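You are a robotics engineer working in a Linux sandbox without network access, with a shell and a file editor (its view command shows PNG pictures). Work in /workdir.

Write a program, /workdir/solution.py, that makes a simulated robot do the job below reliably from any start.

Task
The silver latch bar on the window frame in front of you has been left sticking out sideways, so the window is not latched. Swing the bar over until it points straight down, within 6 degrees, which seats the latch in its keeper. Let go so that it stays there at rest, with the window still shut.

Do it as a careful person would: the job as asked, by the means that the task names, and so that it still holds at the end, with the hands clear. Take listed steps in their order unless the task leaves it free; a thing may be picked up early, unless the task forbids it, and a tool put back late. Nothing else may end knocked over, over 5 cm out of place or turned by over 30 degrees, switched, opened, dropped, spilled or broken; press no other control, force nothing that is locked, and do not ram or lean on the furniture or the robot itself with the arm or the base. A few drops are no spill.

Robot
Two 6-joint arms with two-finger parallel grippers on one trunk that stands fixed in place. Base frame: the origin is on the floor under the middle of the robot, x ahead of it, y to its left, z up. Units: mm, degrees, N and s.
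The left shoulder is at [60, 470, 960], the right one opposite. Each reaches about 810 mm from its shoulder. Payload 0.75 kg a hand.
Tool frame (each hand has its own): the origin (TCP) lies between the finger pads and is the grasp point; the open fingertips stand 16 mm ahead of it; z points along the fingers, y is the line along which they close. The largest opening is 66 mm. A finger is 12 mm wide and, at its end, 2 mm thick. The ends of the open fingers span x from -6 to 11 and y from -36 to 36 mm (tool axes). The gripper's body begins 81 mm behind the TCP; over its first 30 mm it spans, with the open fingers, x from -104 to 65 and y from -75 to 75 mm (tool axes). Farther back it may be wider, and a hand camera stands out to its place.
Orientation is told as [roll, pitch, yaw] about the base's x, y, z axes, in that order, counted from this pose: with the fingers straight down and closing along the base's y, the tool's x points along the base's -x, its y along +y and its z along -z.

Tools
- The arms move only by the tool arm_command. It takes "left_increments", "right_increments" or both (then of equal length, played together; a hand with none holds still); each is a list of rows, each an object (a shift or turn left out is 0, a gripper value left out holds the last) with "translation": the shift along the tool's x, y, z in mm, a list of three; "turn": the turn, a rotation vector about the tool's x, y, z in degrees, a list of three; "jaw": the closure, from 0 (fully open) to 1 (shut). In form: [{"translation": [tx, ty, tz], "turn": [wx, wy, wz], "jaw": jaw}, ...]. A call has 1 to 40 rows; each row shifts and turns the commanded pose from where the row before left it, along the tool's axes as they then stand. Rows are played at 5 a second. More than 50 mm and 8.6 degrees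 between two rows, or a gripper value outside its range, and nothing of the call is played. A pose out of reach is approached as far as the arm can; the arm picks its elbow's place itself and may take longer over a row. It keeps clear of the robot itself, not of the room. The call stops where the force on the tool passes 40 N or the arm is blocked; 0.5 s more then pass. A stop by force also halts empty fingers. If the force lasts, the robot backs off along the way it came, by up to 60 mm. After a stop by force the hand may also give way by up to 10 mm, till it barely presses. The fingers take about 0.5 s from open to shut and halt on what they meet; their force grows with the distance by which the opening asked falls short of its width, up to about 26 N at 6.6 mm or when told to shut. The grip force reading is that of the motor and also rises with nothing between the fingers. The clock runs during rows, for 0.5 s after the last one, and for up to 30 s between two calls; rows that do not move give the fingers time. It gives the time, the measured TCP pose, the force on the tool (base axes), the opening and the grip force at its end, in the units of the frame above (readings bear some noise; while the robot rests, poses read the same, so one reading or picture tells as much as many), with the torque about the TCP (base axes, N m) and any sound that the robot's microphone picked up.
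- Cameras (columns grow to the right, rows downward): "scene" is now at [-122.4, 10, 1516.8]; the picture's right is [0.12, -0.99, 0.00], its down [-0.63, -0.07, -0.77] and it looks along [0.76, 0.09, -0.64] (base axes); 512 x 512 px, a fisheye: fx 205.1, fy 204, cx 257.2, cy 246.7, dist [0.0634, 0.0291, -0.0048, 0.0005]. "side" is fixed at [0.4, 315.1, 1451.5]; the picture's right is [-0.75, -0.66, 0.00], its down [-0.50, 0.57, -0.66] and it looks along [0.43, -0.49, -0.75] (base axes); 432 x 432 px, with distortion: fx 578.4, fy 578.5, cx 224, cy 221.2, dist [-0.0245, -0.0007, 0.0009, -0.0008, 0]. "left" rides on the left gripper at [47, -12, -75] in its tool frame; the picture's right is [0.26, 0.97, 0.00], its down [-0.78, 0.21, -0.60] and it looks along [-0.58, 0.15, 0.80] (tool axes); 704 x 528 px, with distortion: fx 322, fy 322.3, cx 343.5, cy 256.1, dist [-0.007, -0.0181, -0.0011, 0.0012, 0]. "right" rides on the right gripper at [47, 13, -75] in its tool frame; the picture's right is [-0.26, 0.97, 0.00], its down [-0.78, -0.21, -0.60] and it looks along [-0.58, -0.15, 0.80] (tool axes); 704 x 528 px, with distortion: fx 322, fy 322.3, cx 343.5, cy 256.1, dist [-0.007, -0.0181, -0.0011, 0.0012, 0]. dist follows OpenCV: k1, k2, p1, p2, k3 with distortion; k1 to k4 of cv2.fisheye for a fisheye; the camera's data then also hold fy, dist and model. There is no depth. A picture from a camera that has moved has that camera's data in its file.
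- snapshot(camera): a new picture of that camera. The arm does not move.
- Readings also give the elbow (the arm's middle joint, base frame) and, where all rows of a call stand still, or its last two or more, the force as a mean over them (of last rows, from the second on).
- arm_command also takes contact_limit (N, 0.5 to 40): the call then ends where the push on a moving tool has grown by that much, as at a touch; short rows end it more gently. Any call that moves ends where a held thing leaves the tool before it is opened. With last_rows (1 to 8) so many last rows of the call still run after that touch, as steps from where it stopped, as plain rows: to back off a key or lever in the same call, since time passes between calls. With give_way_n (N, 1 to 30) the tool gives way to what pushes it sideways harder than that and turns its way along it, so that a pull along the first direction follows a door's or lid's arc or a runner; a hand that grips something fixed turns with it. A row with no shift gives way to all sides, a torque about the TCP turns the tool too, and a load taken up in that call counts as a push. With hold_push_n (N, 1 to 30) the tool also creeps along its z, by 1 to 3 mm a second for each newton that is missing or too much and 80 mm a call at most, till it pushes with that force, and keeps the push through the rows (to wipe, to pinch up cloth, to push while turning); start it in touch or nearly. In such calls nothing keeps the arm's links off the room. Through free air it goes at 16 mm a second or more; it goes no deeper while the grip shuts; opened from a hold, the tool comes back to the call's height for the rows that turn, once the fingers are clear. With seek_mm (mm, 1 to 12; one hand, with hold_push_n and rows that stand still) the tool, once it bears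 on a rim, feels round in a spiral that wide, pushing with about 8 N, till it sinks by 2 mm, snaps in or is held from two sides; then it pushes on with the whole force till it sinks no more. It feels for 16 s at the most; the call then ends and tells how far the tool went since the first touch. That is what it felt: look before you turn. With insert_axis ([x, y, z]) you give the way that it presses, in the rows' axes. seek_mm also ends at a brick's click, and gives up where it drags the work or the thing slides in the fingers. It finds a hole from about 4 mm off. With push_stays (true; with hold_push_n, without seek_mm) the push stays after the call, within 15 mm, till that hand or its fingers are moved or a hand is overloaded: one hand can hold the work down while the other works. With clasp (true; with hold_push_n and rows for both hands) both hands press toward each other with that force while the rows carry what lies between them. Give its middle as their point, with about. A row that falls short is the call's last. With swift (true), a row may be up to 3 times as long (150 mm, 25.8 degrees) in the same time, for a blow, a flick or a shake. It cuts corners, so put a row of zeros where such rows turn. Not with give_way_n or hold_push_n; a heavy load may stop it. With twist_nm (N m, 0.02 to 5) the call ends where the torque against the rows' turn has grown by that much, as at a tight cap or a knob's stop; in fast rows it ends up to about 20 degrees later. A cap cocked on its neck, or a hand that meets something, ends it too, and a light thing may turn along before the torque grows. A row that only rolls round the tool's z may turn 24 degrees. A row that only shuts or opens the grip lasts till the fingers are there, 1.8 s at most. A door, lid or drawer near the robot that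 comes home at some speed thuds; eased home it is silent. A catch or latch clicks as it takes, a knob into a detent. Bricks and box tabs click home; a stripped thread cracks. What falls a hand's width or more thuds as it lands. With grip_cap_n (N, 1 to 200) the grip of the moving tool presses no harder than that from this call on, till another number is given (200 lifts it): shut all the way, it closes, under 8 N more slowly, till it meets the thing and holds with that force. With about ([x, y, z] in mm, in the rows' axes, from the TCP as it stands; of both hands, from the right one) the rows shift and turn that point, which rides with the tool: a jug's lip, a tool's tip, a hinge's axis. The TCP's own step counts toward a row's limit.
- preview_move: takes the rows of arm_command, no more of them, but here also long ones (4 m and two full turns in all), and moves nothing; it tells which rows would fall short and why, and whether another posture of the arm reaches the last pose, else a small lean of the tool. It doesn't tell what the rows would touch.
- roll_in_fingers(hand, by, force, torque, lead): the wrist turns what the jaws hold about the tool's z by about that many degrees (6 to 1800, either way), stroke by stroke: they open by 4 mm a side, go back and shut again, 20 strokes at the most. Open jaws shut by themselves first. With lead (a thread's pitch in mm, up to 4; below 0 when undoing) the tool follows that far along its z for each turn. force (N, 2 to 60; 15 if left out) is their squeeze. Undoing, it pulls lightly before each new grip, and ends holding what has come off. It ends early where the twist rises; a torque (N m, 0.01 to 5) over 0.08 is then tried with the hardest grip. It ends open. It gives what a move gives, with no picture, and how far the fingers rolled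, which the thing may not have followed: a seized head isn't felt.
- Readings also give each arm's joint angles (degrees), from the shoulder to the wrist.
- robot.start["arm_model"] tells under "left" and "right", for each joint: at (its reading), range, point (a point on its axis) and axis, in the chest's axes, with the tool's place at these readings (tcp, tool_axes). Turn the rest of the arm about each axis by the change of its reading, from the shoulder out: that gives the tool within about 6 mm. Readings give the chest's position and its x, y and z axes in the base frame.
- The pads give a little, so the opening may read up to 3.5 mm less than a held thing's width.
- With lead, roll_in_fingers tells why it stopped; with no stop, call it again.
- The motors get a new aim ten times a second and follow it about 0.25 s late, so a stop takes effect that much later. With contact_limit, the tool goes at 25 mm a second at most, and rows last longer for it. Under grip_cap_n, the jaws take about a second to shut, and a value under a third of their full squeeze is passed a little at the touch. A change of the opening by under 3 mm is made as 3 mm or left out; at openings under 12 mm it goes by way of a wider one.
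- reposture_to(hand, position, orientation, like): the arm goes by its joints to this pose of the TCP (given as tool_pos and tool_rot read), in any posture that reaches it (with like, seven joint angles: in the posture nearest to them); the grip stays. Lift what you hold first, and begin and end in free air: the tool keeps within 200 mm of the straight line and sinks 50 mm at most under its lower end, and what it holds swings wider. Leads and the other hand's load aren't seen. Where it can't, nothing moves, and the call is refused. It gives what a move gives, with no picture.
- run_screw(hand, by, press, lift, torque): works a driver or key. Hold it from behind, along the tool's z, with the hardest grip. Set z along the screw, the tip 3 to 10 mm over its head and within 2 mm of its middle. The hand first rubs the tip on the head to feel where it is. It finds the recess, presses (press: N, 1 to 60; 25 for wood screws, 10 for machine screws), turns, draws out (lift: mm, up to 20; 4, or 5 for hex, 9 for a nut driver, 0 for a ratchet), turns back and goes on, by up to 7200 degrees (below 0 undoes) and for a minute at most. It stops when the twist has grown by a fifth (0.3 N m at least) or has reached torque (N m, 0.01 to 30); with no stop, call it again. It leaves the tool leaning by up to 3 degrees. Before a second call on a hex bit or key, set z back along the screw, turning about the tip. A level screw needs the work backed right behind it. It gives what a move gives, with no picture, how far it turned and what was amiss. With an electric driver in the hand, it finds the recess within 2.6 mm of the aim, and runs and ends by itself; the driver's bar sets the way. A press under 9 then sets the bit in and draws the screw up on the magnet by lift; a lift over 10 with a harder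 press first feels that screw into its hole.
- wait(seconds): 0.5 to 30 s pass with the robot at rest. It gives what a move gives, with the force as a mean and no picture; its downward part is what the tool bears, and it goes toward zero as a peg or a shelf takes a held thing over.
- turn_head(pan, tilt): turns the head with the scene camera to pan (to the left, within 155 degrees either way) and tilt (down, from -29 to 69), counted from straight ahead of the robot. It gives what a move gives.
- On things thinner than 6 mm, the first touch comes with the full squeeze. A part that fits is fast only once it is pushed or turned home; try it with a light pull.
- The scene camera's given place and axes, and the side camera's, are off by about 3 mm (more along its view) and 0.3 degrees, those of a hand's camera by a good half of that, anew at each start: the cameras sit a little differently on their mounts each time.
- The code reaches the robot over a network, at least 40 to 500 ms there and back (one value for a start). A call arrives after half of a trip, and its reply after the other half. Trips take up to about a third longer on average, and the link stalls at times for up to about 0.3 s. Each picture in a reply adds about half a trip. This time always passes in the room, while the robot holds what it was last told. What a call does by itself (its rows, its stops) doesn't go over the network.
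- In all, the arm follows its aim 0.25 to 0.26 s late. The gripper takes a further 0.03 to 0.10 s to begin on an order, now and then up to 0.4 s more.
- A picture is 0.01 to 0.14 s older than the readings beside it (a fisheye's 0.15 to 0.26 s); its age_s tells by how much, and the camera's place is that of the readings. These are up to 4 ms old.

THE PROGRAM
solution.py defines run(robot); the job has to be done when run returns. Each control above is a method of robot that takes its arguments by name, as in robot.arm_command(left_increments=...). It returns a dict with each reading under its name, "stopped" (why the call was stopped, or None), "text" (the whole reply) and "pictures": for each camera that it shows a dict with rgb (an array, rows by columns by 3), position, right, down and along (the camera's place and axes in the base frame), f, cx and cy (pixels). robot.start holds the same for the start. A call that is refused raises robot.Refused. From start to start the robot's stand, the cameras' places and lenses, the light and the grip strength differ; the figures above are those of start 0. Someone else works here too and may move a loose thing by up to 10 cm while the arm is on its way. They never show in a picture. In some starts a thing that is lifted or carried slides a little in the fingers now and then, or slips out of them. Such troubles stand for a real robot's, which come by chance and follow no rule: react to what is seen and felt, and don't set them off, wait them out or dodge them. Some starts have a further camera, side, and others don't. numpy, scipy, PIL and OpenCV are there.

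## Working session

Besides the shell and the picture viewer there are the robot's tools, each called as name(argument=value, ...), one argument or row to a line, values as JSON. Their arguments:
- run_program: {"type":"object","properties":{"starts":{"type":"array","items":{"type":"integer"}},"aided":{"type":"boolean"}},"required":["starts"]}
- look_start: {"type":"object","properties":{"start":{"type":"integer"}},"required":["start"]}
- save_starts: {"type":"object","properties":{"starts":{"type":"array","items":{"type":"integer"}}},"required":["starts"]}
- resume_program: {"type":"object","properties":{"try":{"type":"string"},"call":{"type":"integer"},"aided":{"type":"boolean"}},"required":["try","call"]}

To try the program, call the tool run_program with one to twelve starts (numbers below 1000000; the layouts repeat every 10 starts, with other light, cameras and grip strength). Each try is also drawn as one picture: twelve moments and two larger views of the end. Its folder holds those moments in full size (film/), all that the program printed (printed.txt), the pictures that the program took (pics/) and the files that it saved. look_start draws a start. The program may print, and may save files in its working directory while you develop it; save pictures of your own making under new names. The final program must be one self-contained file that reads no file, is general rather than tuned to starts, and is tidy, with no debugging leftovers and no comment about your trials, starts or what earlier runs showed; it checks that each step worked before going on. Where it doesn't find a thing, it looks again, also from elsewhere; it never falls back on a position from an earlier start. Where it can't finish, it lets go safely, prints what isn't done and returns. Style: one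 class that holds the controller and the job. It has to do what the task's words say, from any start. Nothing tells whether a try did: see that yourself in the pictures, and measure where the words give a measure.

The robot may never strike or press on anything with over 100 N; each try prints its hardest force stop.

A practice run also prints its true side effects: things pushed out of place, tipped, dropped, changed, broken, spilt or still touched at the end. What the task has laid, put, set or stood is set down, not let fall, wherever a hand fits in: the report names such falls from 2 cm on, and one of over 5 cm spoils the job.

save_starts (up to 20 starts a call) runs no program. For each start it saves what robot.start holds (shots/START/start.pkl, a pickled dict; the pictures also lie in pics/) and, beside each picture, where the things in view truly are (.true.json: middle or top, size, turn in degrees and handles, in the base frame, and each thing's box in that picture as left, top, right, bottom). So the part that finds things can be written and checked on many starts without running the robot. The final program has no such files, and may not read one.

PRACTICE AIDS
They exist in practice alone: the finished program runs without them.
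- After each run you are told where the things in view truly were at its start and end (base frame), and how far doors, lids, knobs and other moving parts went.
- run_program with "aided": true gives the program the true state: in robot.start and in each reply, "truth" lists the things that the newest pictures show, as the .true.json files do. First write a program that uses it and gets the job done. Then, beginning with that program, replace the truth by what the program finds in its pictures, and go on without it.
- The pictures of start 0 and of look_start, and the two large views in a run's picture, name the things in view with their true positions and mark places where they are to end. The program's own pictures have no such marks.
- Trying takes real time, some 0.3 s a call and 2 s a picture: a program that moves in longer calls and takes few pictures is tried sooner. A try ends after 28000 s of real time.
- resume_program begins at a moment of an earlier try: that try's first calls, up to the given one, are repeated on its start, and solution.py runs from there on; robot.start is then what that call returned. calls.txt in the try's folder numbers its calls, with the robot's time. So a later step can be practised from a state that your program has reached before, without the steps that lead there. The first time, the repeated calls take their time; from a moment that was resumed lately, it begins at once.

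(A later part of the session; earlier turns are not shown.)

run_program(
  starts=[0,1,2],
  aided=true,
)

```text
start 0: the program ran to its end; ended at 57 s after 41 calls; force stops 1, the hardest at 40 N; side effects: none; picture: runs/004_start0/film.png
truly, at the start (base frame, mm): left window handle middle [379.0, -33.0, 768.0], turned to 90.0 degrees (shut 0.0, open 90.0); left window sash middle [455.0, 370.0, 1165.0], turned to 0.0 degrees (shut 0.0, open 80.0)
truly, at the end (base frame, mm): left window handle middle [379.0, -75.0, 727.0], turned to -0.0 degrees (shut 0.0, open 90.0); left window sash middle [455.0, 370.0, 1165.0], turned to 0.0 degrees (shut 0.0, open 80.0)
truly, parts that move: left window handle turns from 0 (shut) to 90 (open) degrees: 90 at the start, -0 to 90 on the way, -0 at the end; left window sash turns from 0 (shut) to 80 (open) degrees: 0 at the start, 0 to 0 on the way, 0 at the end
7 sight 130 0.8 [417.2 -69.7 765.9] [ 0.4 -0.7 -3.7]
9 sight 75 0.55 [425.7 -71.6 762.4] [ 0.5 -0.7 -1.2]
11 sight 38 0.6 [417.  -67.7 766.3] [ 0.1 -0.8 -3.8]
11 tips [2.2 1.  0. ]
13 near 22 [ 0.3 -0.4  1.9] | F [-5.0, 8.8, 6.7] 12 gap 7.1 q [ 29 122  16] T [90.0]
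14 near 12 [ 0.2  0.5 -0.7] | F [-6.1, 9.5, 6.7] 13 gap 7.1 q [ 31 126  16] T [90.0]
15 push 81.0 80.6 107.3 0.8 6.0 0.0 | F [-10.0, 14.6, 17.1] 25 gap 8.5 q [ 36 136  18] T [80.6]
16 push 71.6 70.3 108.1 0.77 5.7 2.2 | F [-9.3, 17.7, 16.7] 26 gap 8.8 q [ 40 140  21] T [70.3]
18 push 61.3 60.8 108.8 0.81 4.7 4.7 | F [-10.8, 21.6, 16.4] 29 gap 8.8 q [ 44 144  23] T [60.5]
19 push 51.8 52.4 108.6 1.1 4.1 7.6 | F [-10.4, 23.1, 17.6] 31 gap 8.8 q [ 47 147  26] T [51.8]
20 push 43.4 44.1 108.8 1.1 5.0 10.4 | F [-10.1, 24.8, 15.3] 31 gap 8.8 q [ 50 150  26] T [43.2]
22 push 35.1 36.9 106.5 0.82 6.3 13.3 | F [-11.9, 28.6, 15.2] 35 gap 8.5 q [ 52 151  27] T [35.6]
23 push 27.9 30.2 106.1 0.92 9.7 15.0 | F [-9.9, 29.7, 13.2] 34 gap 9.2 q [ 54 152  28] T [28.7]
24 push 21.2 22.6 103.7 1.1 13.4 15.0 | F [-9.7, 30.4, 12.6] 34 gap 8.8 q [ 56 154  29] T [21.0]
26 push 13.6 14.7 100.6 0.88 15.3 15.0 | F [-10.7, 32.1, 11.3] 36 gap 8.8 q [ 58 154  29] T [12.8]
27 push 7.4 7.6 98.7 1.0 16.5 13.8 | F [-10.7, 32.8, 9.8] 36 gap 9.2 q [ 59 155  30] T [5.3]
28 push 3.6 3.4 98.6 1.3 16.6 11.7 | F [-11.5, 33.4, 9.6] 37 gap 9.2 q [ 60 155  30] T [1.2]
  !! 30 ['heard: thud', 'stopped in row 2 (left hand): the force on the tool passed its limit at 40 N (the readings are from after the stop); the commanded pose is now the measured one']
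30 push -0.56 1.3 98.4 2.2 16.5 9.5 | F [1.4, -1.6, -0.1] 2 gap 12.9 q [ 61 156  30] T [-0.0]
  !! 31 ['stopped in row 2 (left hand): the held thing left the tool; the commanded pose is now the measured one']
39 measure left 0.84 [419.5 -92.1 753.5] 2.2
41 measure right 0.84 [419.8 -59.1 745.7] -1.3
Latched: the bar stands 0.4 degrees from straight down.

start 1: the program ran to its end; ended at 32 s after 19 calls; force stops 0; side effects: wide window handle1 is still touched; picture: runs/004_start1/film.png
truly, at the start (base frame, mm): left window handle middle [329.0, 17.0, 768.0], turned to 90.0 degrees (shut 0.0, open 90.0); left window sash middle [405.0, 420.0, 1165.0], turned to 0.0 degrees (shut 0.0, open 80.0)
truly, at the end (base frame, mm): left window handle middle [326.0, 17.0, 766.0], turned to 88.1 degrees (shut 0.0, open 90.0)
truly, parts that move: left window handle turns from 0 (shut) to 90 (open) degrees: 90 at the start, 88.1 to 90 on the way, 88.1 at the end; left window sash turns from 0 (shut) to 80 (open) degrees: 0 at the start, 0 to 0 on the way, 0 at the end
7 sight 130 0.42 [377.5 -63.6 758.7] [ 2.8 -1.2  2.2]
9 sight 130 0.45 [376.5 -62.3 757.4] [ 2.4 -1.6  2.3]
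11 sight 75 0.67 [385.2 -66.8 760. ] [ 3.7 -0.1  2.1]
13 sight 38 0.57 [389.8 -82.8 757.6] [3.7 0.5 1.2]
13 tips [-3.8  2.2  0. ]
  !! 15 ['left hand out of reach, approached as far as the arm can: row 3 (row 3: joint 6 at its end (1 is at the shoulder); short by 8.0 mm and 1.0 degrees)']
15 near 22 [-1.6 11.6  9.8] | F [-7.6, 11.0, 6.5] 15 gap 7.8 q [ 28 129  24] T [90.0]
16 near 12 [5.2 0.5 6. ] | F [-8.5, 14.3, 9.8] 19 gap 7.5 q [ 32 131  23] T [88.2]
  !! 17 ['left hand out of reach, approached as far as the arm can: row 2 (row 2: joint 6 at its end (1 is at the shoulder); short by 7.0 mm and 1.0 degrees)']
17 near 8 [6.3 1.7 8. ] | F [-6.9, 15.4, 12.4] 21 gap 7.2 q [ 32 132  23] T [88.2]
18 near 7 [7.3 0.1 7.8] | F [-6.0, 20.2, 18.1] 28 gap 6.6 q [ 32 132  23] T [88.1]
  !! 19 ['left hand out of reach, approached as far as the arm can: row 1 (row 1: joint 6 at its end (1 is at the shoulder); short by 7.0 mm and 1.0 degrees)']
Not done: the left hand cannot reach [321.  23. 763.]

start 2: the program ran to its end; ended at 62 s after 42 calls; force stops 1, the hardest at 48 N; side effects: none; picture: runs/004_start2/film.png
truly, at the start (base frame, mm): left window handle middle [329.0, -33.0, 768.0], turned to 90.0 degrees (shut 0.0, open 90.0); left window sash middle [405.0, 370.0, 1165.0], turned to 0.0 degrees (shut 0.0, open 80.0)
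truly, at the end (base frame, mm): left window handle middle [329.0, -75.0, 727.0], turned to -0.0 degrees (shut 0.0, open 90.0); left window sash middle [405.0, 370.0, 1165.0], turned to 0.0 degrees (shut 0.0, open 80.0)
truly, parts that move: left window handle turns from 0 (shut) to 90 (open) degrees: 90 at the start, -0 to 90 on the way, -0 at the end; left window sash turns from 0 (shut) to 80 (open) degrees: 0 at the start, 0 to 0 on the way, 0 at the end
7 sight 130 0.6 [365.2 -88.8 763.2] [-1.1  0.2  2.3]
9 sight 75 0.67 [366.4 -87.1 762.8] [-0.8  0.4  2.7]
11 sight 38 0.74 [366.4 -87.3 762.7] [-0.5  0.6  2.7]
11 tips [-1.5 -0.5  0. ]
13 near 22 [ 1.3 -0.4 -0.4] | F [-6.2, 9.2, 7.3] 13 gap 7.3 q [ 28 131  17] T [90.0]
  !! 14 ['left hand out of reach, approached as far as the arm can: row 2 (row 2: joint 6 at its end (1 is at the shoulder); short by 6.0 mm and 1.0 degrees)']
14 near 12 [0.7 2.7 3.8] | F [-6.2, 9.9, 7.2] 14 gap 7.3 q [ 29 132  17] T [90.0]
  !! 15 ['left hand out of reach, approached as far as the arm can: row 7 (row 7: joint 6 at its end (1 is at the shoulder); short by 6.0 mm and 1.0 degrees)']
15 push 81.0 88.0 107.2 1.2 6.0 0.0 | F [-12.3, 17.2, 17.8] 28 gap 7.3 q [ 33 135  18] T [83.7]
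16 push 79.0 83.7 107.5 1.2 10.7 2.1 | F [-8.2, 12.5, 17.6] 23 gap 6.9 q [ 34 136  18] T [79.4]
18 push 74.7 78.1 108.3 0.98 14.0 4.3 | F [-7.4, 11.5, 18.5] 23 gap 6.9 q [ 36 138  19] T [73.5]
19 push 69.1 71.2 108.7 1.1 16.8 7.0 | F [-5.7, 14.5, 18.1] 24 gap 7.3 q [ 39 140  20] T [66.4]
20 push 62.2 64.1 108.8 0.68 18.9 9.8 | F [-7.1, 18.8, 16.8] 26 gap 6.9 q [ 42 142  21] T [59.0]
22 push 55.1 57.4 108.4 0.74 21.4 12.7 | F [-7.2, 23.3, 17.9] 30 gap 7.3 q [ 44 144  23] T [51.6]
23 push 48.4 49.8 97.4 -3.9 25.1 15.0 | F [-5.4, 15.5, 12.3] 21 gap 7.6 q [ 47 146  25] T [43.8]
24 push 40.8 43.9 96.4 -4.2 28.0 12.2 | F [-9.1, 28.0, 16.9] 34 gap 7.9 q [ 49 148  27] T [37.1]
26 push 34.9 37.7 95.5 -4.3 28.0 8.9 | F [-9.5, 28.8, 16.8] 35 gap 8.2 q [ 51 149  29] T [30.4]
27 push 28.7 30.8 95.2 -4.7 28.0 5.2 | F [-10.1, 32.3, 15.3] 37 gap 8.2 q [ 53 150  30] T [23.3]
28 push 21.8 22.5 94.2 -5.0 28.0 1.3 | F [-10.2, 32.1, 12.9] 36 gap 8.2 q [ 56 151  31] T [14.5]
30 push 13.5 10.6 92.9 -5.3 28.0 -3.1 | F [-11.0, 33.4, 10.8] 37 gap 8.6 q [ 58 151  32] T [2.1]
  !! 31 ['heard: thud', 'stopped in row 3 (left hand): the force on the tool passed its limit at 48 N (the readings are from after the stop); the commanded pose is now the measured one']
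31 push 5.3 7.8 94.5 -5.0 24.6 -8.1 | F [-0.5, 3.7, 0.2] 4 gap 8.6 q [ 59 152  33] T [-0.0]
40 measure left 0.68 [381.4 -96.3 742.3] 2.2
42 measure right 0.69 [362.6 -71.5 766.1] 0.02
Latched: the bar stands 1.1 degrees from straight down.
```

```bash
cd /workdir; ls; ls dev runs; cat dev/core.py
```

```text
dev
pics
runs
shots
solution.py
start0
dev:
base.py
cam.py
core.py
hook.py
job.py
kin.py
lefts.png
m1.py
m2.py
m3.py
m4.py
m5.py
m6.py
m7.py
m8.py
mk.sh
rect.png
s13.png
scenes.png
sheet.png
sheet.py
sides.png
t1.py
vis0.py
vis1.py
z.png

runs:
002_start2
003_start0
003_start1
003_start2
004_start0
004_start1
004_start2
"""Latch a window by swinging its handle from sideways to straight down.

The hand cameras find the handle by its outline. The window's own lines tell how
each camera really stands, which the joint readings give only roughly. One hand then
takes the bar in the notch between its nearly closed fingertips and pushes it round
to its stop, and both hands look at the result from a distance.

Units: mm, degrees, N. The bar's angle is 0 straight down and +90 to the robot's left.
"""
import cv2
import numpy as np
from scipy.optimize import least_squares
from scipy.spatial.transform import Rotation

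AHEAD, LEFT, UP = np.eye(3)
FINGERS_DOWN = np.diag([-1.0, 1.0, -1.0])
SIGN = {"left": 1, "right": -1}

# The handle's shape, from its pivot on the face of the sash.
BAR_LENGTH = 122.0
BAR_STANDOFF = np.polyfit([0, 0.5, 1], [44.0, 44.2, 41.5], 2)
BAR_RADIUS = np.polyfit([0, 0.5, 1], [9.1, 8.6, 7.6], 2)
NECK_RADIUS = 10.3
NECK_FOOT = 8.5
WORKSPACE = np.array([[280, -400, 550], [620, 400, 1250]])

# The robot: edges of an open fingertip (tool axes), and joint stiffness in N m/rad.
FINGERTIP = np.array([[-13.9, 37.0, -14.0], [-0.5, 32.7, 16.0], [10.0, 32.7, 16.0], [14.2, 51.7, -14.0]])
FULL_OPENING = 66.0
JOINT_STIFFNESS = np.array([140.0, 180.0, np.inf, 200.0, 45.0, 50.0, 12.0])

# The push.
NOTCH_GAP = 8.0
PUSH_RADIUS = 103.0
TILT = 15.0
LEAN = (58.0, 45.0)
MAX_PUSH = 28.0
GOOD_MATCH = 0.45
GOOD_ANGLE = 3.0


class Trouble(Exception):
    """A step did not work."""


def unit(v):
    return v / np.linalg.norm(v, axis=-1, keepdims=True)


def turn_matrix(radians):
    return Rotation.from_rotvec(radians).as_matrix()


def turn_vector(matrix):
    return Rotation.from_matrix(matrix).as_rotvec()


def tool_axes(roll_pitch_yaw):
    return Rotation.from_euler("xyz", roll_pitch_yaw, degrees=True).as_matrix() @ FINGERS_DOWN


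def bar_direction(angle):
    return np.sin(np.radians(angle)) * LEFT - np.cos(np.radians(angle)) * UP


def bar_axis(pivot, angle, parts):
    """Points on the bar's centre line, at these parts of its length."""
    return (pivot + np.multiply.outer(parts * BAR_LENGTH, bar_direction(angle))
            - np.multiply.outer(np.polyval(BAR_STANDOFF, parts), AHEAD))


def project(view, points):
    local = (points - view["eye"]) @ view["axes"].T
    return view["focal"] * local[..., :2] / np.maximum(local[..., 2:], 1.0) + view["centre"]


def sight_lines(view, pixels):
    flat = (pixels - view["centre"]) / view["focal"]
    return unit(np.column_stack([flat, np.ones(len(flat))]) @ view["axes"])


def edge_pixels(view, points, tangents):
    """Where edge points show in the picture, and the edges' normals there."""
    pixels = project(view, points)
    along = unit(project(view, points + tangents) - pixels)
    return pixels, along[:, ::-1] * [1, -1]


def edge_field(rgb, blur):
    """Edges as a two-channel picture: (cos, sin) of twice their angle, raw and saturated."""
    smooth = cv2.GaussianBlur(rgb.astype(np.float32), (0, 0), blur)
    gx, gy = cv2.Sobel(smooth, -1, 1, 0, scale=1 / 8), cv2.Sobel(smooth, -1, 0, 1, scale=1 / 8)
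    energy = (gx * gx + gy * gy).mean(2)
    grain = max(2.0 / blur ** 2, 6 * float(np.median(energy)))
    raw = np.dstack([(gx * gx - gy * gy).mean(2), (2 * gx * gy).mean(2)]) / grain
    return raw, raw / (energy / grain + 1)[..., None]


def doubled(normals):
    x, y = normals.T
    return np.column_stack([x * x - y * y, 2 * x * y])


def edge_match(view, field, points, tangents, weights, shifts):
    """How well an outline lies on the picture's edges, -1 to 1, for each shift of it."""
    wanted = (doubled(edge_pixels(view, points, tangents)[1]) * weights[:, None]).ravel()
    scores = []
    for some in np.array_split(shifts, len(shifts) // 5000 + 1):
        pixels = project(view, points + some[:, None]).astype(np.float32)
        scores.append(cv2.remap(field, pixels, None, cv2.INTER_LINEAR).reshape(len(some), -1) @ wanted)
    return np.concatenate(scores)


def lattice(*ranges):
    return np.stack(np.meshgrid(*ranges, indexing="ij"), -1).reshape(-1, len(ranges))


def tube_sides(centres, along, radii, eye):
    """The two lines that bound a round tube as seen from the eye."""
    toward = eye - centres
    toward -= (toward * along).sum(1, keepdims=True) * along
    sine = np.minimum(radii / np.linalg.norm(toward, axis=1), 0.99)[:, None]
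    toward = unit(toward)
    side = np.cross(along, toward) * np.sqrt(1 - sine ** 2)
    return np.vstack([centres + radii[:, None] * (sine * toward + s * side) for s in (1, -1)])


def handle_outline(pivot, angle, eye):
    """Points, tangents and weights of the handle's outline; hidden points weigh nothing."""
    parts = np.linspace(0.1, 0.97, 16)
    centres = bar_axis(pivot, angle, parts)
    along = unit(bar_axis(pivot, angle, parts + 0.01) - centres)
    bar = tube_sides(centres, along, np.polyval(BAR_RADIUS, parts), eye)

    around = np.linspace(0, 2 * np.pi, 16, endpoint=False)[:, None]
    across = np.cross(AHEAD, bar_direction(angle))
    end_out = np.cos(around) * np.cross(across, along[-1]) + np.sin(around) * across
    end = bar_axis(pivot, angle, 1.0) + np.polyval(BAR_RADIUS, 1.0) * end_out
    to_eye = unit(eye - end)
    end_seen = (to_eye @ along[-1]) * (to_eye * end_out).sum(1) < 0

    neck_centres = pivot - np.linspace(NECK_FOOT + 3, 40, 8)[:, None] * AHEAD
    neck = tube_sides(neck_centres, np.tile(AHEAD, (8, 1)), np.full(8, NECK_RADIUS), eye)
    foot_out = np.cos(around) * LEFT + np.sin(around) * UP
    foot = pivot - NECK_FOOT * AHEAD + NECK_RADIUS * foot_out
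    foot_seen = (unit(eye - foot) * foot_out).sum(1) > 0.15

    behind = np.vstack([neck, foot])
    to_bar = bar_axis(pivot, angle, np.linspace(0, 1, 25)) - behind[:, None]
    nearer = (to_bar * unit(eye - behind)[:, None]).sum(2)
    hidden = (((to_bar ** 2).sum(2) - nearer ** 2 < NECK_RADIUS ** 2) & (nearer > -5)).any(1)

    groups = ((0.45, np.ones(32)), (0.2, end_seen), (0.25, ~hidden[:16]), (0.1, foot_seen & ~hidden[16:]))
    weights = np.concatenate([share * seen / max(seen.sum(), 6) for share, seen in groups])
    tangents = np.vstack([along, along, np.cross(along[-1], end_out),
                          np.tile(AHEAD, (16, 1)), np.cross(AHEAD, foot_out)])
    return np.vstack([bar, end, behind]), tangents, weights / weights.sum()


def attitude_error(view):
    """The turn that makes the window's lines in the picture level and upright, or None."""
    grey = cv2.cvtColor(view["rgb"], cv2.COLOR_RGB2GRAY)
    lines = cv2.createLineSegmentDetector().detect(grey)[0]
    if lines is None:
        return None
    ends = lines.reshape(-1, 2, 2)
    lengths = np.linalg.norm(ends[:, 1] - ends[:, 0], axis=1)
    dark = (grey < 0.4 * np.percentile(grey, 85)).astype(np.uint8)
    fingers = cv2.dilate(cv2.erode(dark, np.ones((9, 9))), np.ones((17, 17)))
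    middles = np.clip(ends.mean(1).astype(int), 0, np.array(grey.shape[::-1]) - 1)
    keep = (lengths > 25) & (fingers[middles[:, 1], middles[:, 0]] == 0)
    if keep.sum() < 10:
        return None
    first, second, lengths = sight_lines(view, ends[keep, 0]), sight_lines(view, ends[keep, 1]), lengths[keep]
    normals, sights = unit(np.cross(first, second)), unit(first + second)

    def slants(turns):
        """Each line's slant from level and from upright, in radians."""
        directions = turn_matrix(turns)[..., 1:, :]
        return directions @ normals.T / np.sqrt(np.maximum(1 - (directions @ sights.T) ** 2, 0.02))

    turns = lattice(*[np.radians(np.arange(-11, 11.5))] * 3)
    votes = np.exp(-0.5 * (np.abs(slants(turns)).min(1) / 0.012) ** 2) @ lengths
    turn = turns[(votes * np.exp(-0.5 * (turns ** 2).sum(1) / np.radians(12) ** 2)).argmax()]
    for spread in (0.015, 0.008, 0.005):
        pick = np.abs(slants(turn)).argmin(0), np.arange(len(lengths))
        weights = np.sqrt(lengths / 50) * np.exp(-0.25 * (slants(turn)[pick] / spread) ** 2)
        fit = least_squares(lambda t: np.append(slants(t)[pick] * weights / 0.005, t / 0.1), turn)
        turn = fit.x
    doubt = np.degrees(np.sqrt(np.trace(np.linalg.inv(fit.jac.T @ fit.jac))))
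    return turn_matrix(turn) if doubt < 1.0 else None


def make_view(picture):
    """An undistorted picture with its edges, its camera levelled by the window's lines."""
    focal, centre = np.array([picture["f"], picture["fy"]]), np.array([picture["cx"], picture["cy"]])
    lens = np.array([[focal[0], 0, centre[0]], [0, focal[1], centre[1]], [0, 0, 1]])
    view = {"rgb": cv2.undistort(np.ascontiguousarray(picture["rgb"]), lens, np.array(picture["dist"], float)),
            "eye": np.array(picture["position"], float), "focal": focal, "centre": centre,
            "axes": np.array([picture[k] for k in ("right", "down", "along")], float)}
    view["given_axes"] = view["axes"]
    view["error"] = attitude_error(view)
    if view["error"] is not None:
        view["axes"] = view["axes"] @ view["error"].T
    view["strength"], view["edges"] = edge_field(view["rgb"], 1.0)
    return view


def snap_to_edges(view, pivot, angle, angle_free):
    """Refine the handle's place, and its angle if that is free, to a fraction of a pixel."""
    first = state = np.append(pivot, angle)
    for reach in (4, 3, 2):
        points, tangents, weights = handle_outline(state[:3], state[3], view["eye"])
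        pixels, normals = edge_pixels(view, points, tangents)
        steps = np.arange(-reach, reach + 0.1, 0.25)
        probes = (pixels[:, None] + steps[:, None] * normals[:, None]).astype(np.float32)
        profile = (cv2.remap(view["strength"], probes, None, cv2.INTER_CUBIC) * doubled(normals)[:, None]).sum(2)
        inner = profile[:, 1:-1]
        peaks = np.where((inner > profile[:, :-2]) & (inner >= profile[:, 2:]) & (inner > 0), inner, 0)
        best = (peaks ** 0.25 * np.exp(-0.8 * (steps[1:-1] / reach) ** 2)).argmax(1)
        height = peaks[np.arange(len(best)), best]
        found = pixels + steps[1:-1][best, None] * normals
        trust = np.sqrt(height / (height + 4)) * (weights > 0)

        def misfit(s):
            off = ((project(view, handle_outline(s[:3], s[3], view["eye"])[0]) - found) * normals).sum(1)
            return np.append(trust * off, (s - first) / [30, 30, 30, 30 if angle_free else 0.01])

        state = least_squares(misfit, state, loss="cauchy", f_scale=0.7, max_nfev=15).x
    return state[:3], state[3]


def fit_handle(view, pivot, angles, reach):
    """The handle's (score, pivot, angle) that fits best within reach of a guess."""
    fits = []
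    for angle in angles:
        sight = bar_axis(pivot, angle, 0.5) - view["eye"]
        step = max(1.2, 1.5 * np.linalg.norm(sight) / view["focal"][0])
        sideways = unit(np.cross(sight, AHEAD + UP))
        grid = lattice(*[np.arange(-reach, reach + 0.1, k * step) for k in (1, 1, 4)])
        shifts = grid @ np.array([sideways, np.cross(unit(sight), sideways), unit(sight)])
        scores = edge_match(view, view["edges"], *handle_outline(pivot, angle, view["eye"]), shifts)
        fits.append((scores.max(), pivot + shifts[scores.argmax()], angle))
    refined = []
    for _, place, angle in sorted(fits, key=lambda fit: -fit[0])[:3]:
        place, angle = snap_to_edges(view, place, angle, len(angles) > 1)
        score = edge_match(view, view["edges"], *handle_outline(place, angle, view["eye"]), np.zeros((1, 3)))
        refined.append((score[0], place, angle))
    return max(refined, key=lambda fit: fit[0])


def search_handle(view, half=12, keep=8):
    """Fits of a sideways handle anywhere in the picture, searched in tiles at half size."""
    pad = 2 * half + 1
    field = edge_field(cv2.resize(view["rgb"], None, fx=0.5, fy=0.5, interpolation=cv2.INTER_AREA), 1.0)[1]
    height, width = field.shape[:2]
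    tiles = np.lib.stride_tricks.sliding_window_view(
        np.pad(field, ((pad, pad), (pad, pad), (0, 0))), (pad, pad), axis=(0, 1))
    guesses = []
    for tile in lattice(np.arange(half, width, pad), np.arange(half, height, pad)):
        sight = sight_lines(view, 2.0 * tile[None])[0]
        for distance, angle in lattice(np.geomspace(200, 650, 20), (90, -90)):
            offset = bar_axis(np.zeros(3), angle, 0.3)
            pivot = view["eye"] + distance * sight - offset
            if (pivot < WORKSPACE[0]).any() or (pivot > WORKSPACE[1]).any():
                continue
            points, tangents, weights = handle_outline(pivot, angle, view["eye"])
            pixels, normals = edge_pixels(view, points, tangents)
            corner = np.clip(np.round(pixels / 2 - 0.25).astype(int) + pad - half, 0, [width + pad, height + pad])
            scores = np.tensordot(doubled(normals) * weights[:, None], tiles[corner[:, 1], corner[:, 0]], 2)
            best = tile + np.array(np.unravel_index(scores.argmax(), scores.shape))[::-1] - half
            place = view["eye"] + distance * sight_lines(view, 2.0 * best[None])[0] - offset
            guesses.append((scores.max(), place, angle))
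    distinct = []
    for _, place, angle in sorted(guesses, key=lambda guess: -guess[0]):
        if len(distinct) < keep and all(np.linalg.norm(place - p) > 20 or angle != a for p, a in distinct):
            distinct.append((place, angle))
    return [fit_handle(view, place, [angle], 16) for place, angle in distinct]


def fingertip_shift(views):
    """How far the open fingertips show from where the camera's given mount puts them."""
    parts = np.linspace(0.1, 0.9, 8)[:, None]
    lines = [(a * [1, s, 1], b * [1, s, 1]) for a, b in zip(FINGERTIP, FINGERTIP[1:]) for s in (1, -1)]
    points = np.vstack([a + parts * (b - a) for a, b in lines])
    tangents = np.vstack([np.tile(unit(b - a), (len(parts), 1)) for a, b in lines])
    position, axes = views[0]["tool"]
    mounted = dict(views[0], eye=(views[0]["eye"] - position) @ axes, axes=views[0]["given_axes"] @ axes)
    field = np.mean([cv2.GaussianBlur(view["edges"], (0, 0), 1.5) for view in views], 0)
    shifts = lattice(np.arange(-5, 5.1, 0.25), np.arange(-5, 5.1, 0.25), [0.0])
    scores = edge_match(mounted, field, points, tangents, np.full(len(points), 1 / len(points)), shifts)
    return shifts[scores.argmax()] if scores.max() > 0.25 else np.zeros(3)
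```

```bash
cd /workdir; cat dev/job.py; cat dev/hook.py; cat dev/mk.sh
```

```text
class WindowLatcher:
    def __init__(self, robot):
        self.robot = robot
        self.reading = robot.start
        self.aim = {hand: self.pose(hand) for hand in SIGN}
        self.views = {hand: [] for hand in SIGN}
        self.hand = None           # the hand on whose side the bar sticks out
        self.pivot = None          # the handle's pivot as that hand's camera sees it
        self.angle = None
        self.error = np.eye(3)     # turn from that hand's reading to its true attitude
        self.mount = np.zeros(3)   # its camera's place, tool axes
        self.tip_shift = np.zeros(3)
        self.lag = np.zeros(3)     # how far that hand trails its aim on the way to the bar

    # ---- controller

    def pose(self, hand):
        return np.array(self.reading[f"{hand}_tool_pos"]), tool_axes(self.reading[f"{hand}_tool_rot"])

    def rows_to(self, hand, goal, step):
        (position, axes), (goal_position, goal_axes) = self.aim[hand], goal
        shift, turn = goal_position - position, turn_vector(axes.T @ goal_axes)
        count = int(np.clip(np.ceil(max(np.linalg.norm(shift) / step, np.degrees(np.linalg.norm(turn)) / 5)), 1, 40))
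        return [{"translation": (shift / count @ axes @ turn_matrix(turn * k / count)).tolist(),
                 "turn": np.degrees(turn / count).tolist()} for k in range(count)]

    def play(self, hand, rows, goal, **options):
        """Send rows that end at the goal; tell whether they ran without a stop."""
        self.reading = self.robot.arm_command(**{f"{hand}_increments": rows}, **options)
        self.aim[hand] = self.pose(hand) if self.reading["stopped"] else goal
        return not self.reading["stopped"]

    def move(self, hand, goal, step=20.0):
        return self.play(hand, self.rows_to(hand, goal, step), goal)

    def travel(self, hand, goal, step=20.0):
        """A move through free air, which has to arrive."""
        if not self.move(hand, goal, step):
            raise Trouble(f"the {hand} hand was stopped: {self.reading['stopped']}")
        if np.linalg.norm(self.pose(hand)[0] - goal[0]) > 40:
            raise Trouble(f"the {hand} hand cannot reach {goal[0].round()}")

    def set_gap(self, hand, gap):
        self.play(hand, [{"jaw": 1 - gap / FULL_OPENING}] * 3, self.aim[hand])

    def reposture(self, hand, goal, wrist_pitch):
        position, axes = goal
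        angles = Rotation.from_matrix(axes @ FINGERS_DOWN).as_euler("xyz", degrees=True)
        self.reading = self.robot.reposture_to(hand=hand, position=position.tolist(), orientation=angles.tolist(),
                                               like=[60, 0, 0, 125, 0, wrist_pitch, 0])
        self.aim[hand] = self.pose(hand) if self.reading["stopped"] else goal
        if self.reading["stopped"]:
            raise Trouble(f"the {hand} hand was stopped: {self.reading['stopped']}")

    def compliance(self, point):
        """How far a point of the working hand shifts (mm) and turns (rad) for each newton on it."""
        model = self.robot.start["arm_model"][self.hand]
        turned, moved = np.eye(3), np.array(self.reading["chest position"], float)
        spins, shifts = [], []
        for axis, on_axis, was, now in zip(np.array(model["axis"]), np.array(model["point"]), model["at"],
                                           self.reading[f"{self.hand}_joint angles"]):
            spins.append(turned @ axis)
            shifts.append(np.cross(spins[-1], point - turned @ on_axis - moved))
            joint = turn_matrix(axis * np.radians(now - was))
            turned, moved = turned @ joint, moved + turned @ (on_axis - joint @ on_axis)
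        joint_turns = np.array(shifts) / 1000 / JOINT_STIFFNESS[:, None]
        return np.array(shifts).T @ joint_turns, np.array(spins).T @ joint_turns

    # ---- where the working hand and the bar meet

    def hand_axes(self, angle):
        """The hand's true attitude for a bar at this angle, with the fingers closing across the bar."""
        sign = SIGN[self.hand]
        lean = np.interp(sign * angle, (0, 90), LEAN)
        fingers = np.sin(np.radians(TILT)) * AHEAD + np.cos(np.radians(TILT)) * bar_direction(-sign * lean)
        closing = unit(np.cross(fingers, bar_direction(angle))) * sign
        return np.column_stack([np.cross(closing, fingers), closing, fingers])

    def seat(self, angle):
        """Where the bar's centre line lies, in tool axes, when it bears on both fingertips."""
        slant = abs(self.hand_axes(angle)[:, 2] @ bar_direction(angle))
        radius = np.polyval(BAR_RADIUS, PUSH_RADIUS / BAR_LENGTH)
        half_tip = (FINGERTIP[2, 0] - FINGERTIP[1, 0]) / 2
        ahead = (np.sqrt(radius ** 2 - (NOTCH_GAP / 2) ** 2) + half_tip * slant) / np.sqrt(1 - slant ** 2)
        return np.array([FINGERTIP[1, 0] + half_tip, 0, FINGERTIP[1, 2] + ahead]) + self.tip_shift

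    def seat_now(self, angle):
        position, axes = self.pose(self.hand)
        return position + axes @ self.mount + self.error @ axes @ (self.seat(angle) - self.mount)

    def seat_pose(self, angle, offset, turn=(0, 0, 0)):
        """The pose, as the arm reads it, that puts the seat so far off its place on the bar."""
        true_axes = turn_matrix(turn) @ self.hand_axes(angle)
        axes = self.error.T @ true_axes
        point = bar_axis(self.pivot, angle, PUSH_RADIUS / BAR_LENGTH) + offset
        return point - true_axes @ (self.seat(angle) - self.mount) - axes @ self.mount, axes

    def way_out(self, angle):
        """Back along the fingers, but parallel to the window: the gap before it is narrow."""
        return -unit(self.hand_axes(angle)[:, 2] * [0, 1, 1])

    # ---- seeing

    def look(self, hand):
        view = make_view(self.robot.snapshot(camera=hand)["pictures"][hand])
        view["tool"] = self.pose(hand)
        if self.reading[f"{hand}_finger_gap"] > FULL_OPENING - 1:
            self.views[hand].append(view)
        return view

    def lookout_pose(self, hand, yaw=60.0, height=960.0):
        """Fingers down over the robot's own mounting plate, the camera toward the window."""
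        return np.array([190.0, 190.0 * SIGN[hand], height]), tool_axes([0, 0, -yaw * SIGN[hand]])

    def adopt(self, view, pivot):
        position, axes = view["tool"]
        self.pivot, self.error, self.mount = pivot, view["error"], (view["eye"] - position) @ axes

    def find_handle(self):
        """Look with both hands, from one place after another, until two views agree."""
        found = []
        for yaw, height in ((60, 960), (40, 1000), (75, 930), (55, 1120), (25, 960), (30, 1200)):
            for hand in SIGN:
                self.travel(hand, self.lookout_pose(hand, yaw, height))
            for hand in SIGN:
                view = self.look(hand)
                if view["error"] is not None:
                    found += [(*fit, hand, view) for fit in search_handle(view) if fit[0] > GOOD_MATCH]
            pairs = [(a[0] + b[0] - np.linalg.norm(a[1] - b[1]) / 400, a) for a in found for b in found
                     if a[2] * SIGN[a[3]] > 0 and a[2] * b[2] > 0 and a[3] != b[3]
                     and np.linalg.norm(a[1] - b[1]) < 55]
            if pairs:
                _, pivot, self.angle, self.hand, view = max(pairs, key=lambda pair: pair[0])[1]
                self.adopt(view, pivot)
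                return
        raise Trouble("no sideways handle was found")

    def sight_bar(self, standoff, reach):
        """Go to this distance from the bar and measure it from there, or from a little aside."""
        for aside in (0, 15, -10):
            offset = self.way_out(self.angle) * standoff + aside * (UP - 0.5 * AHEAD)
            position, axes = self.seat_pose(self.angle, offset)
            self.travel(self.hand, (position - self.lag, axes))
            self.lag = self.pose(self.hand)[0] - self.aim[self.hand][0]
            view = self.look(self.hand)
            if view["error"] is not None:
                score, pivot, _ = fit_handle(view, self.pivot, [self.angle], reach)
                self.note("sight", standoff, score, pivot, np.degrees(turn_vector(view["error"])))
                if score > GOOD_MATCH:
                    self.adopt(view, pivot)
                    return
        raise Trouble("the handle was lost from view")

    def measure_angle(self):
        """Look at the bar from both lookouts and take the angle that they show."""
        angles = SIGN[self.hand] * np.arange(0, 91, 6)
        for yaw, height in ((60, 960), (50, 930), (68, 1000)):
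            fits = []
            for hand in SIGN:
                self.travel(hand, self.lookout_pose(hand, yaw, height))
                view = self.look(hand)
                if view["error"] is not None:
                    fits.append(fit_handle(view, self.pivot, angles, 40))
                    self.note("measure", hand, *fits[-1])
            seen = [angle for score, _, angle in fits if score > GOOD_MATCH]
            if len(seen) == 2 and np.ptp(seen) < 4:
                self.angle = float(np.mean(seen))
                return
        raise Trouble("the bar's angle could not be seen")

    # ---- the job

    def staging_pose(self):
        """Clear of the window, with the wrist bent as it is for the push."""
        sign = SIGN[self.hand]
        return np.array([235.0, 110.0 * sign, max(930.0, self.pivot[2] + 120)]), self.hand_axes(90 * sign)

    def approach(self):
        """Bring the notch between the fingertips to just short of the bar."""
        self.reposture(self.hand, self.staging_pose(), -20)
        self.lag = np.zeros(3)
        self.sight_bar(130, 35)
        self.sight_bar(75, 15)
        self.sight_bar(38, 8)
        self.tip_shift = fingertip_shift(self.views[self.hand])
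        self.note("tips", self.tip_shift)
        self.set_gap(self.hand, NOTCH_GAP)
        out = self.way_out(self.angle)
        across = unit(np.cross(out, bar_direction(self.angle)))
        for standoff in (22, 12, 8, 7, 6):
            position, axes = self.seat_pose(self.angle, out * standoff)
            self.travel(self.hand, (position - self.lag, axes), 8)
            miss = self.seat_now(self.angle) - bar_axis(self.pivot, self.angle, PUSH_RADIUS / BAR_LENGTH) - out * standoff
            self.lag += miss
            self.note("near", standoff, miss)
            if standoff < 20 and abs(miss @ across) < 1.5:
                return

    def push(self):
        """Push the bar round in short steps, harder where it falls behind, until its stop holds it."""
        sign = SIGN[self.hand]
        left, force, inward, held = sign * self.angle, 6.0, 0.0, 0
        for _ in range(30):
            goal = max(left - np.clip(left / 2, 4, 9), -2)
            angle = sign * max(goal, 0)
            outward = bar_direction(sign * goal)
            onward = -sign * np.cross(AHEAD, outward)
            shift, turn = self.compliance(self.seat_now(angle))
            load = force * (onward + 0.2 * AHEAD)
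            beyond = onward * PUSH_RADIUS * np.radians(max(-goal, 0))
            ran = self.move(self.hand, self.seat_pose(
                angle, beyond + shift @ load - inward * outward - self.lag, turn @ load), 5)
            off = self.seat_now(angle) - bar_axis(self.pivot, 0, PUSH_RADIUS / BAR_LENGTH) * [1, 0, 0] - self.pivot * [0, 1, 1]
            now = sign * np.degrees(np.arctan2(off[1], -off[2]))
            self.note("push", goal, now, np.hypot(off[1], off[2]), off[0], force, inward)
            moved, left = left - now, now
            self.angle = sign * np.clip(left, 0, 90)
            if not ran or abs(off[0]) > 10:
                return
            held = held + 1 if moved < 0.7 else 0
            if held >= (2 if left < 4 else 5) or left < -6:
                return
            force = np.clip(force + 0.7 * np.radians(left - goal) * PUSH_RADIUS / (onward @ shift @ onward), 3, MAX_PUSH)
            inward = np.clip(inward + 0.5 * (np.hypot(off[1], off[2]) - PUSH_RADIUS), -15, 15)

    def withdraw(self):
        """Take the push off, open the fingers, and go back to the lookout."""
        hand, out = self.hand, self.way_out(self.angle)
        position, axes = self.pose(hand)
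        self.move(hand, (position + 12 * out, axes), 10)
        self.set_gap(hand, 34)
        self.move(hand, (position + 70 * out + 10 * UP, axes))
        self.set_gap(hand, FULL_OPENING)
        self.travel(hand, self.seat_pose(90 * SIGN[hand], 130 * self.way_out(90 * SIGN[hand])))
        self.travel(hand, self.staging_pose())
        self.reposture(hand, self.lookout_pose(hand), 70)

    def note(self, *a):
        pass

    def run(self):
        try:
            self.find_handle()
            for _ in range(4):
                self.approach()
                self.push()
                self.withdraw()
                self.measure_angle()
                if abs(self.angle) < GOOD_ANGLE:
                    print(f"Latched: the bar stands {abs(self.angle):.1f} degrees from straight down.")
                    return
        except Trouble as trouble:
            print("Not done:", trouble)


def run(robot):
    WindowLatcher(robot).run()


import pickle
class Spy:
    def __init__(s,r): s.r=r;s.start=r.start;s.Refused=r.Refused;s.log=[];s.truth=r.start.get('truth');s.n=0
    def __getattr__(s,k):
        f=getattr(s.r,k)
        def g(**kw):
            r=f(**kw);s.n+=1
            if r.get('truth'): s.truth=r['truth']
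            s.log.append(('%d_%s'%(s.n,kw.get('camera',k)),r,None))
            ex=[l for l in r['text'].split('\n') if not l.startswith(('clock','left_','right_','chest','head p','left joints','right joints','stops so','taken'))]
            if ex: print('  !!',s.n,ex)
            return r
        return g
def run(robot):
    spy=Spy(robot)
    class D(WindowLatcher):
        def note(s,tag,*a):
            h=s.hand;r=s.reading
            tr=[t['now'] for t in r.get('truth') or []]
            print(spy.n,tag,*[np.round(x,2 if np.ndim(x)==0 and abs(x)<1 else 1) if not isinstance(x,str) else x for x in a],*(['| F',r[h+'_ft_force'],'%.0f'%np.linalg.norm(r[h+'_ft_force']),'gap',r[h+'_finger_gap'],'q',np.round(r[h+'_joint angles']).astype(int)[[1,4,5]],'T',tr] if tag in('push','near') else []))
            if SNAP and tag=='push' and spy.n%4==0: spy.snapshot(camera=h)
    try: D(spy).run()
    finally: pickle.dump(spy.log,open('log.pkl','wb'))
cd /workdir/dev; cat core.py job.py hook.py > ../solution.py; echo "SNAP=${1:-0}" >> ../solution.py
```

```bash
cd /workdir/dev; for f in vis0.py sheet.py kin.py t1.py; do echo "=== $f"; cat $f; done
```

```text
=== vis0.py
from cam import *
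from scipy.spatial.transform import Rotation as Ro
from scipy.optimize import least_squares
def pics(run):
    log=pickle.load(open(f'/workdir/runs/{run}/log.pkl','rb'));out={}
    for tag,r,c in log:
        for cn,p in r['pictures'].items():
            t=[t for t in r.get('truth',[]) if 'handle' in t['name']]
            out[tag]=dict(p,cam=cn,rep=r,true=t[0] if t else None)
    return out
def segs(p):
    g=cv2.cvtColor(p['rgb'],cv2.COLOR_RGB2GRAY)
    L=cv2.createLineSegmentDetector().detect(g)[0][:,0]
    ln=np.hypot(*(L[:,2:]-L[:,:2]).T);L=L[ln>25];ln=ln[ln>25]
    # drop those beside dark fingers
    mid=(L[:,:2]+L[:,2:])/2
    dark=cv2.dilate(cv2.morphologyEx((g<75).astype(np.uint8),cv2.MORPH_OPEN,np.ones((9,9))),np.ones((9,9)))
    k=dark[mid[:,1].astype(int).clip(0,g.shape[0]-1),mid[:,0].astype(int).clip(0,g.shape[1]-1)]==0
    return L[k],ln[k]
def level(p):
    L,ln=segs(p);a,b=ray(p,L[:,:2]),ray(p,L[:,2:])
    n=np.cross(a,b);n/=np.linalg.norm(n,axis=1)[:,None];m=a+b;m/=np.linalg.norm(m,axis=1)[:,None]
    def res(W):
        R=Ro.from_rotvec(W).as_matrix().reshape(-1,3,3)[:,1:]
        return (R@n.T)/np.sqrt(np.maximum(1-(R@m.T)**2,.02))
    g=np.radians(np.arange(-9,9.1,1));W=np.array(np.meshgrid(g,g,g)).reshape(3,-1).T
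    sc=(np.exp(-.5*(np.abs(res(W)).min(1)/.012)**2)*ln).sum(1)/ln.sum()*np.exp(-.5*(W**2).sum(1)/np.radians(12)**2)
    w=W[sc.argmax()]
    for s in (.015,.008,.005):
        r=res(w)[0];k=np.abs(r).argmin(0);i=np.arange(len(k));wt=np.sqrt(ln/50)*np.exp(-.25*(r[k,i]/s)**2)
        o=least_squares(lambda w:np.r_[res(w)[0][k,i]*wt/.005,w/.1],w);w=o.x
    sd=np.degrees(np.sqrt(np.diag(np.linalg.inv(o.jac.T@o.jac))))
    R=Ro.from_rotvec(w).as_matrix();q=dict(p)
    for c in('right','down','along'): q[c]=R@np.array(p[c])
    r=np.abs(res(w)[0]);return q,np.degrees(w),sd,(L,np.where(r.min(0)<.012,r.argmin(0),-1))
if __name__=='__main__':
    for run in ('003_start0','003_start1','003_start2'):
        for tag,p in pics(run).items():
            if p['cam']=='scene': continue
            q,w,sd,(L,k)=level(p);print(run,tag,w.round(1),sd.round(2),(k==0).sum(),(k==1).sum(),(k<0).sum())
=== sheet.py
import pickle,sys,numpy as np,cv2
log=pickle.load(open(sys.argv[1]+'/log.pkl','rb'));want=sys.argv[2].split(',');sc=float(sys.argv[3]) if len(sys.argv)>3 else 1
ims=[]
for tag,r,c in log:
    for cn,p in r['pictures'].items():
        if tag in want or want==['all']:
            im=np.zeros((528,704,3),np.uint8);a=p['rgb'];im[:a.shape[0],:a.shape[1]]=a
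            cv2.putText(im,tag,(5,520),0,.8,(255,0,0),2);ims.append(cv2.resize(im,None,fx=sc,fy=sc,interpolation=cv2.INTER_AREA))
n=3 if sc>.6 else 4
while len(ims)%n: ims.append(ims[0]*0)
cv2.imwrite('/workdir/dev/sheet.png',np.vstack([np.hstack(ims[i:i+n]) for i in range(0,len(ims),n)])[:,:,::-1])
=== kin.py
from cam import *
from scipy.spatial.transform import Rotation as Ro
from scipy.optimize import least_squares
M=load(0)['arm_model']['left']; CH=np.array([0,0,960.])
def fk(q,M=M,links=False):
    R=np.eye(3);t=np.zeros(3);pts=[]
    for i in range(7):
        a=np.array(M['axis'][i]);p=np.array(M['point'][i]);pts.append(R@p+t+CH)
        if np.linalg.norm(a)<.5: continue
        Q=Ro.from_rotvec(a/np.linalg.norm(a)*np.radians(q[i]-M['at'][i])).as_matrix()
        t=t+R@(p-Q@p);R=R@Q
    P=R@np.array(M['tcp'])+t+CH;RR=R@np.array(M['tool_axes']).T
    return (P,RR,pts) if links else (P,RR)
def ik(P,R,q0):
    def f(x):
        q=np.insert(x,2,0);p,r=fk(q);return np.r_[p-P,200*Ro.from_matrix(r@R.T).as_rotvec(),1e-3*(x-x0)]
    x0=np.delete(np.array(q0,float),2);s=least_squares(f,x0);return np.insert(s.x,2,0),np.abs(s.fun[:6]).max()
def grip(pv,th,phi,t,r):
    th,phi,t=np.radians([th,phi,t])
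    u=np.array([0,np.sin(th),-np.cos(th)])
    z=np.array([np.sin(t),-np.cos(t)*np.sin(phi),-np.cos(t)*np.cos(phi)])
    y=np.cross(u,z);y/=np.linalg.norm(y);y*=np.sign(y[0])
    return np.array(pv)+[-42,0,0]+r*u,np.c_[np.cross(y,z),y,z]
def box(xs,ys,zs): return np.array([[x,y,z] for x in np.linspace(*xs,4) for y in np.linspace(*ys,7) for z in np.linspace(*zs,3)])
BODY=np.vstack([box((-35,35),(-75,75),(-111,-81)),box((-111,-62),(-24,24),(-130,-88)),box((35,65),(-25,5),(-95,-65)),box((-30,30),(-35,35),(-210,-111))])
if __name__=='__main__':
  for pv in ((363,-74,768),(363,-24,768),(413,-74,768)):
    for t,p0,p1 in ((15,45,70),(20,45,70),(15,55,75)):
      q=[64,0,0,100,0,-25,0];print(pv,t,p0,p1)
      for th in (90,60,30,0,-8):
        phi=p0+(p1-p0)*(90-th)/90
        P,R=grip(pv,th,phi,t,88);q,e=ik(P,R,q);_,_,pts=fk(q,links=True)
        B=P+BODY@R.T
        glass=pv[0]+40-B[:,0].max()
        st=np.hypot(np.maximum(pv[0]-B[:,0],0),np.maximum(B[:,1]-pv[1]-28,0)).min()
        pl=np.hypot(np.maximum(B[:,0]-180,0),np.maximum(np.abs(B[:,2]-823)-10,0)).min()
        F=np.linspace(pts[3],pts[5],20);fa=np.hypot(np.maximum(F[:,0]-180,0),np.maximum(np.abs(F[:,2]-823)-10,0)).min()-30
        print('  ',th,q.round(),round(e,1),'glass %.0f stile %.0f plate %.0f fore %.0f'%(glass,st,pl,fa))
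=== t1.py
import sys,time;from core import *
from vis0 import pics
for run in sys.argv[1:]:
    P=pics(run)
    for tag in ('Llook','Rlook'):
        p=P[tag];t=time.time();v=make_view(p);t1=time.time();F=sorted(search_handle(v),key=lambda f:-f[0]);pv=np.array(p['true']['pivot'])
        print(run,tag,'%.1f %.1f s'%(t1-t,time.time()-t1),[(round(float(s),2),(q-pv).round().astype(int).tolist(),round(a)) for s,q,a in F])
```

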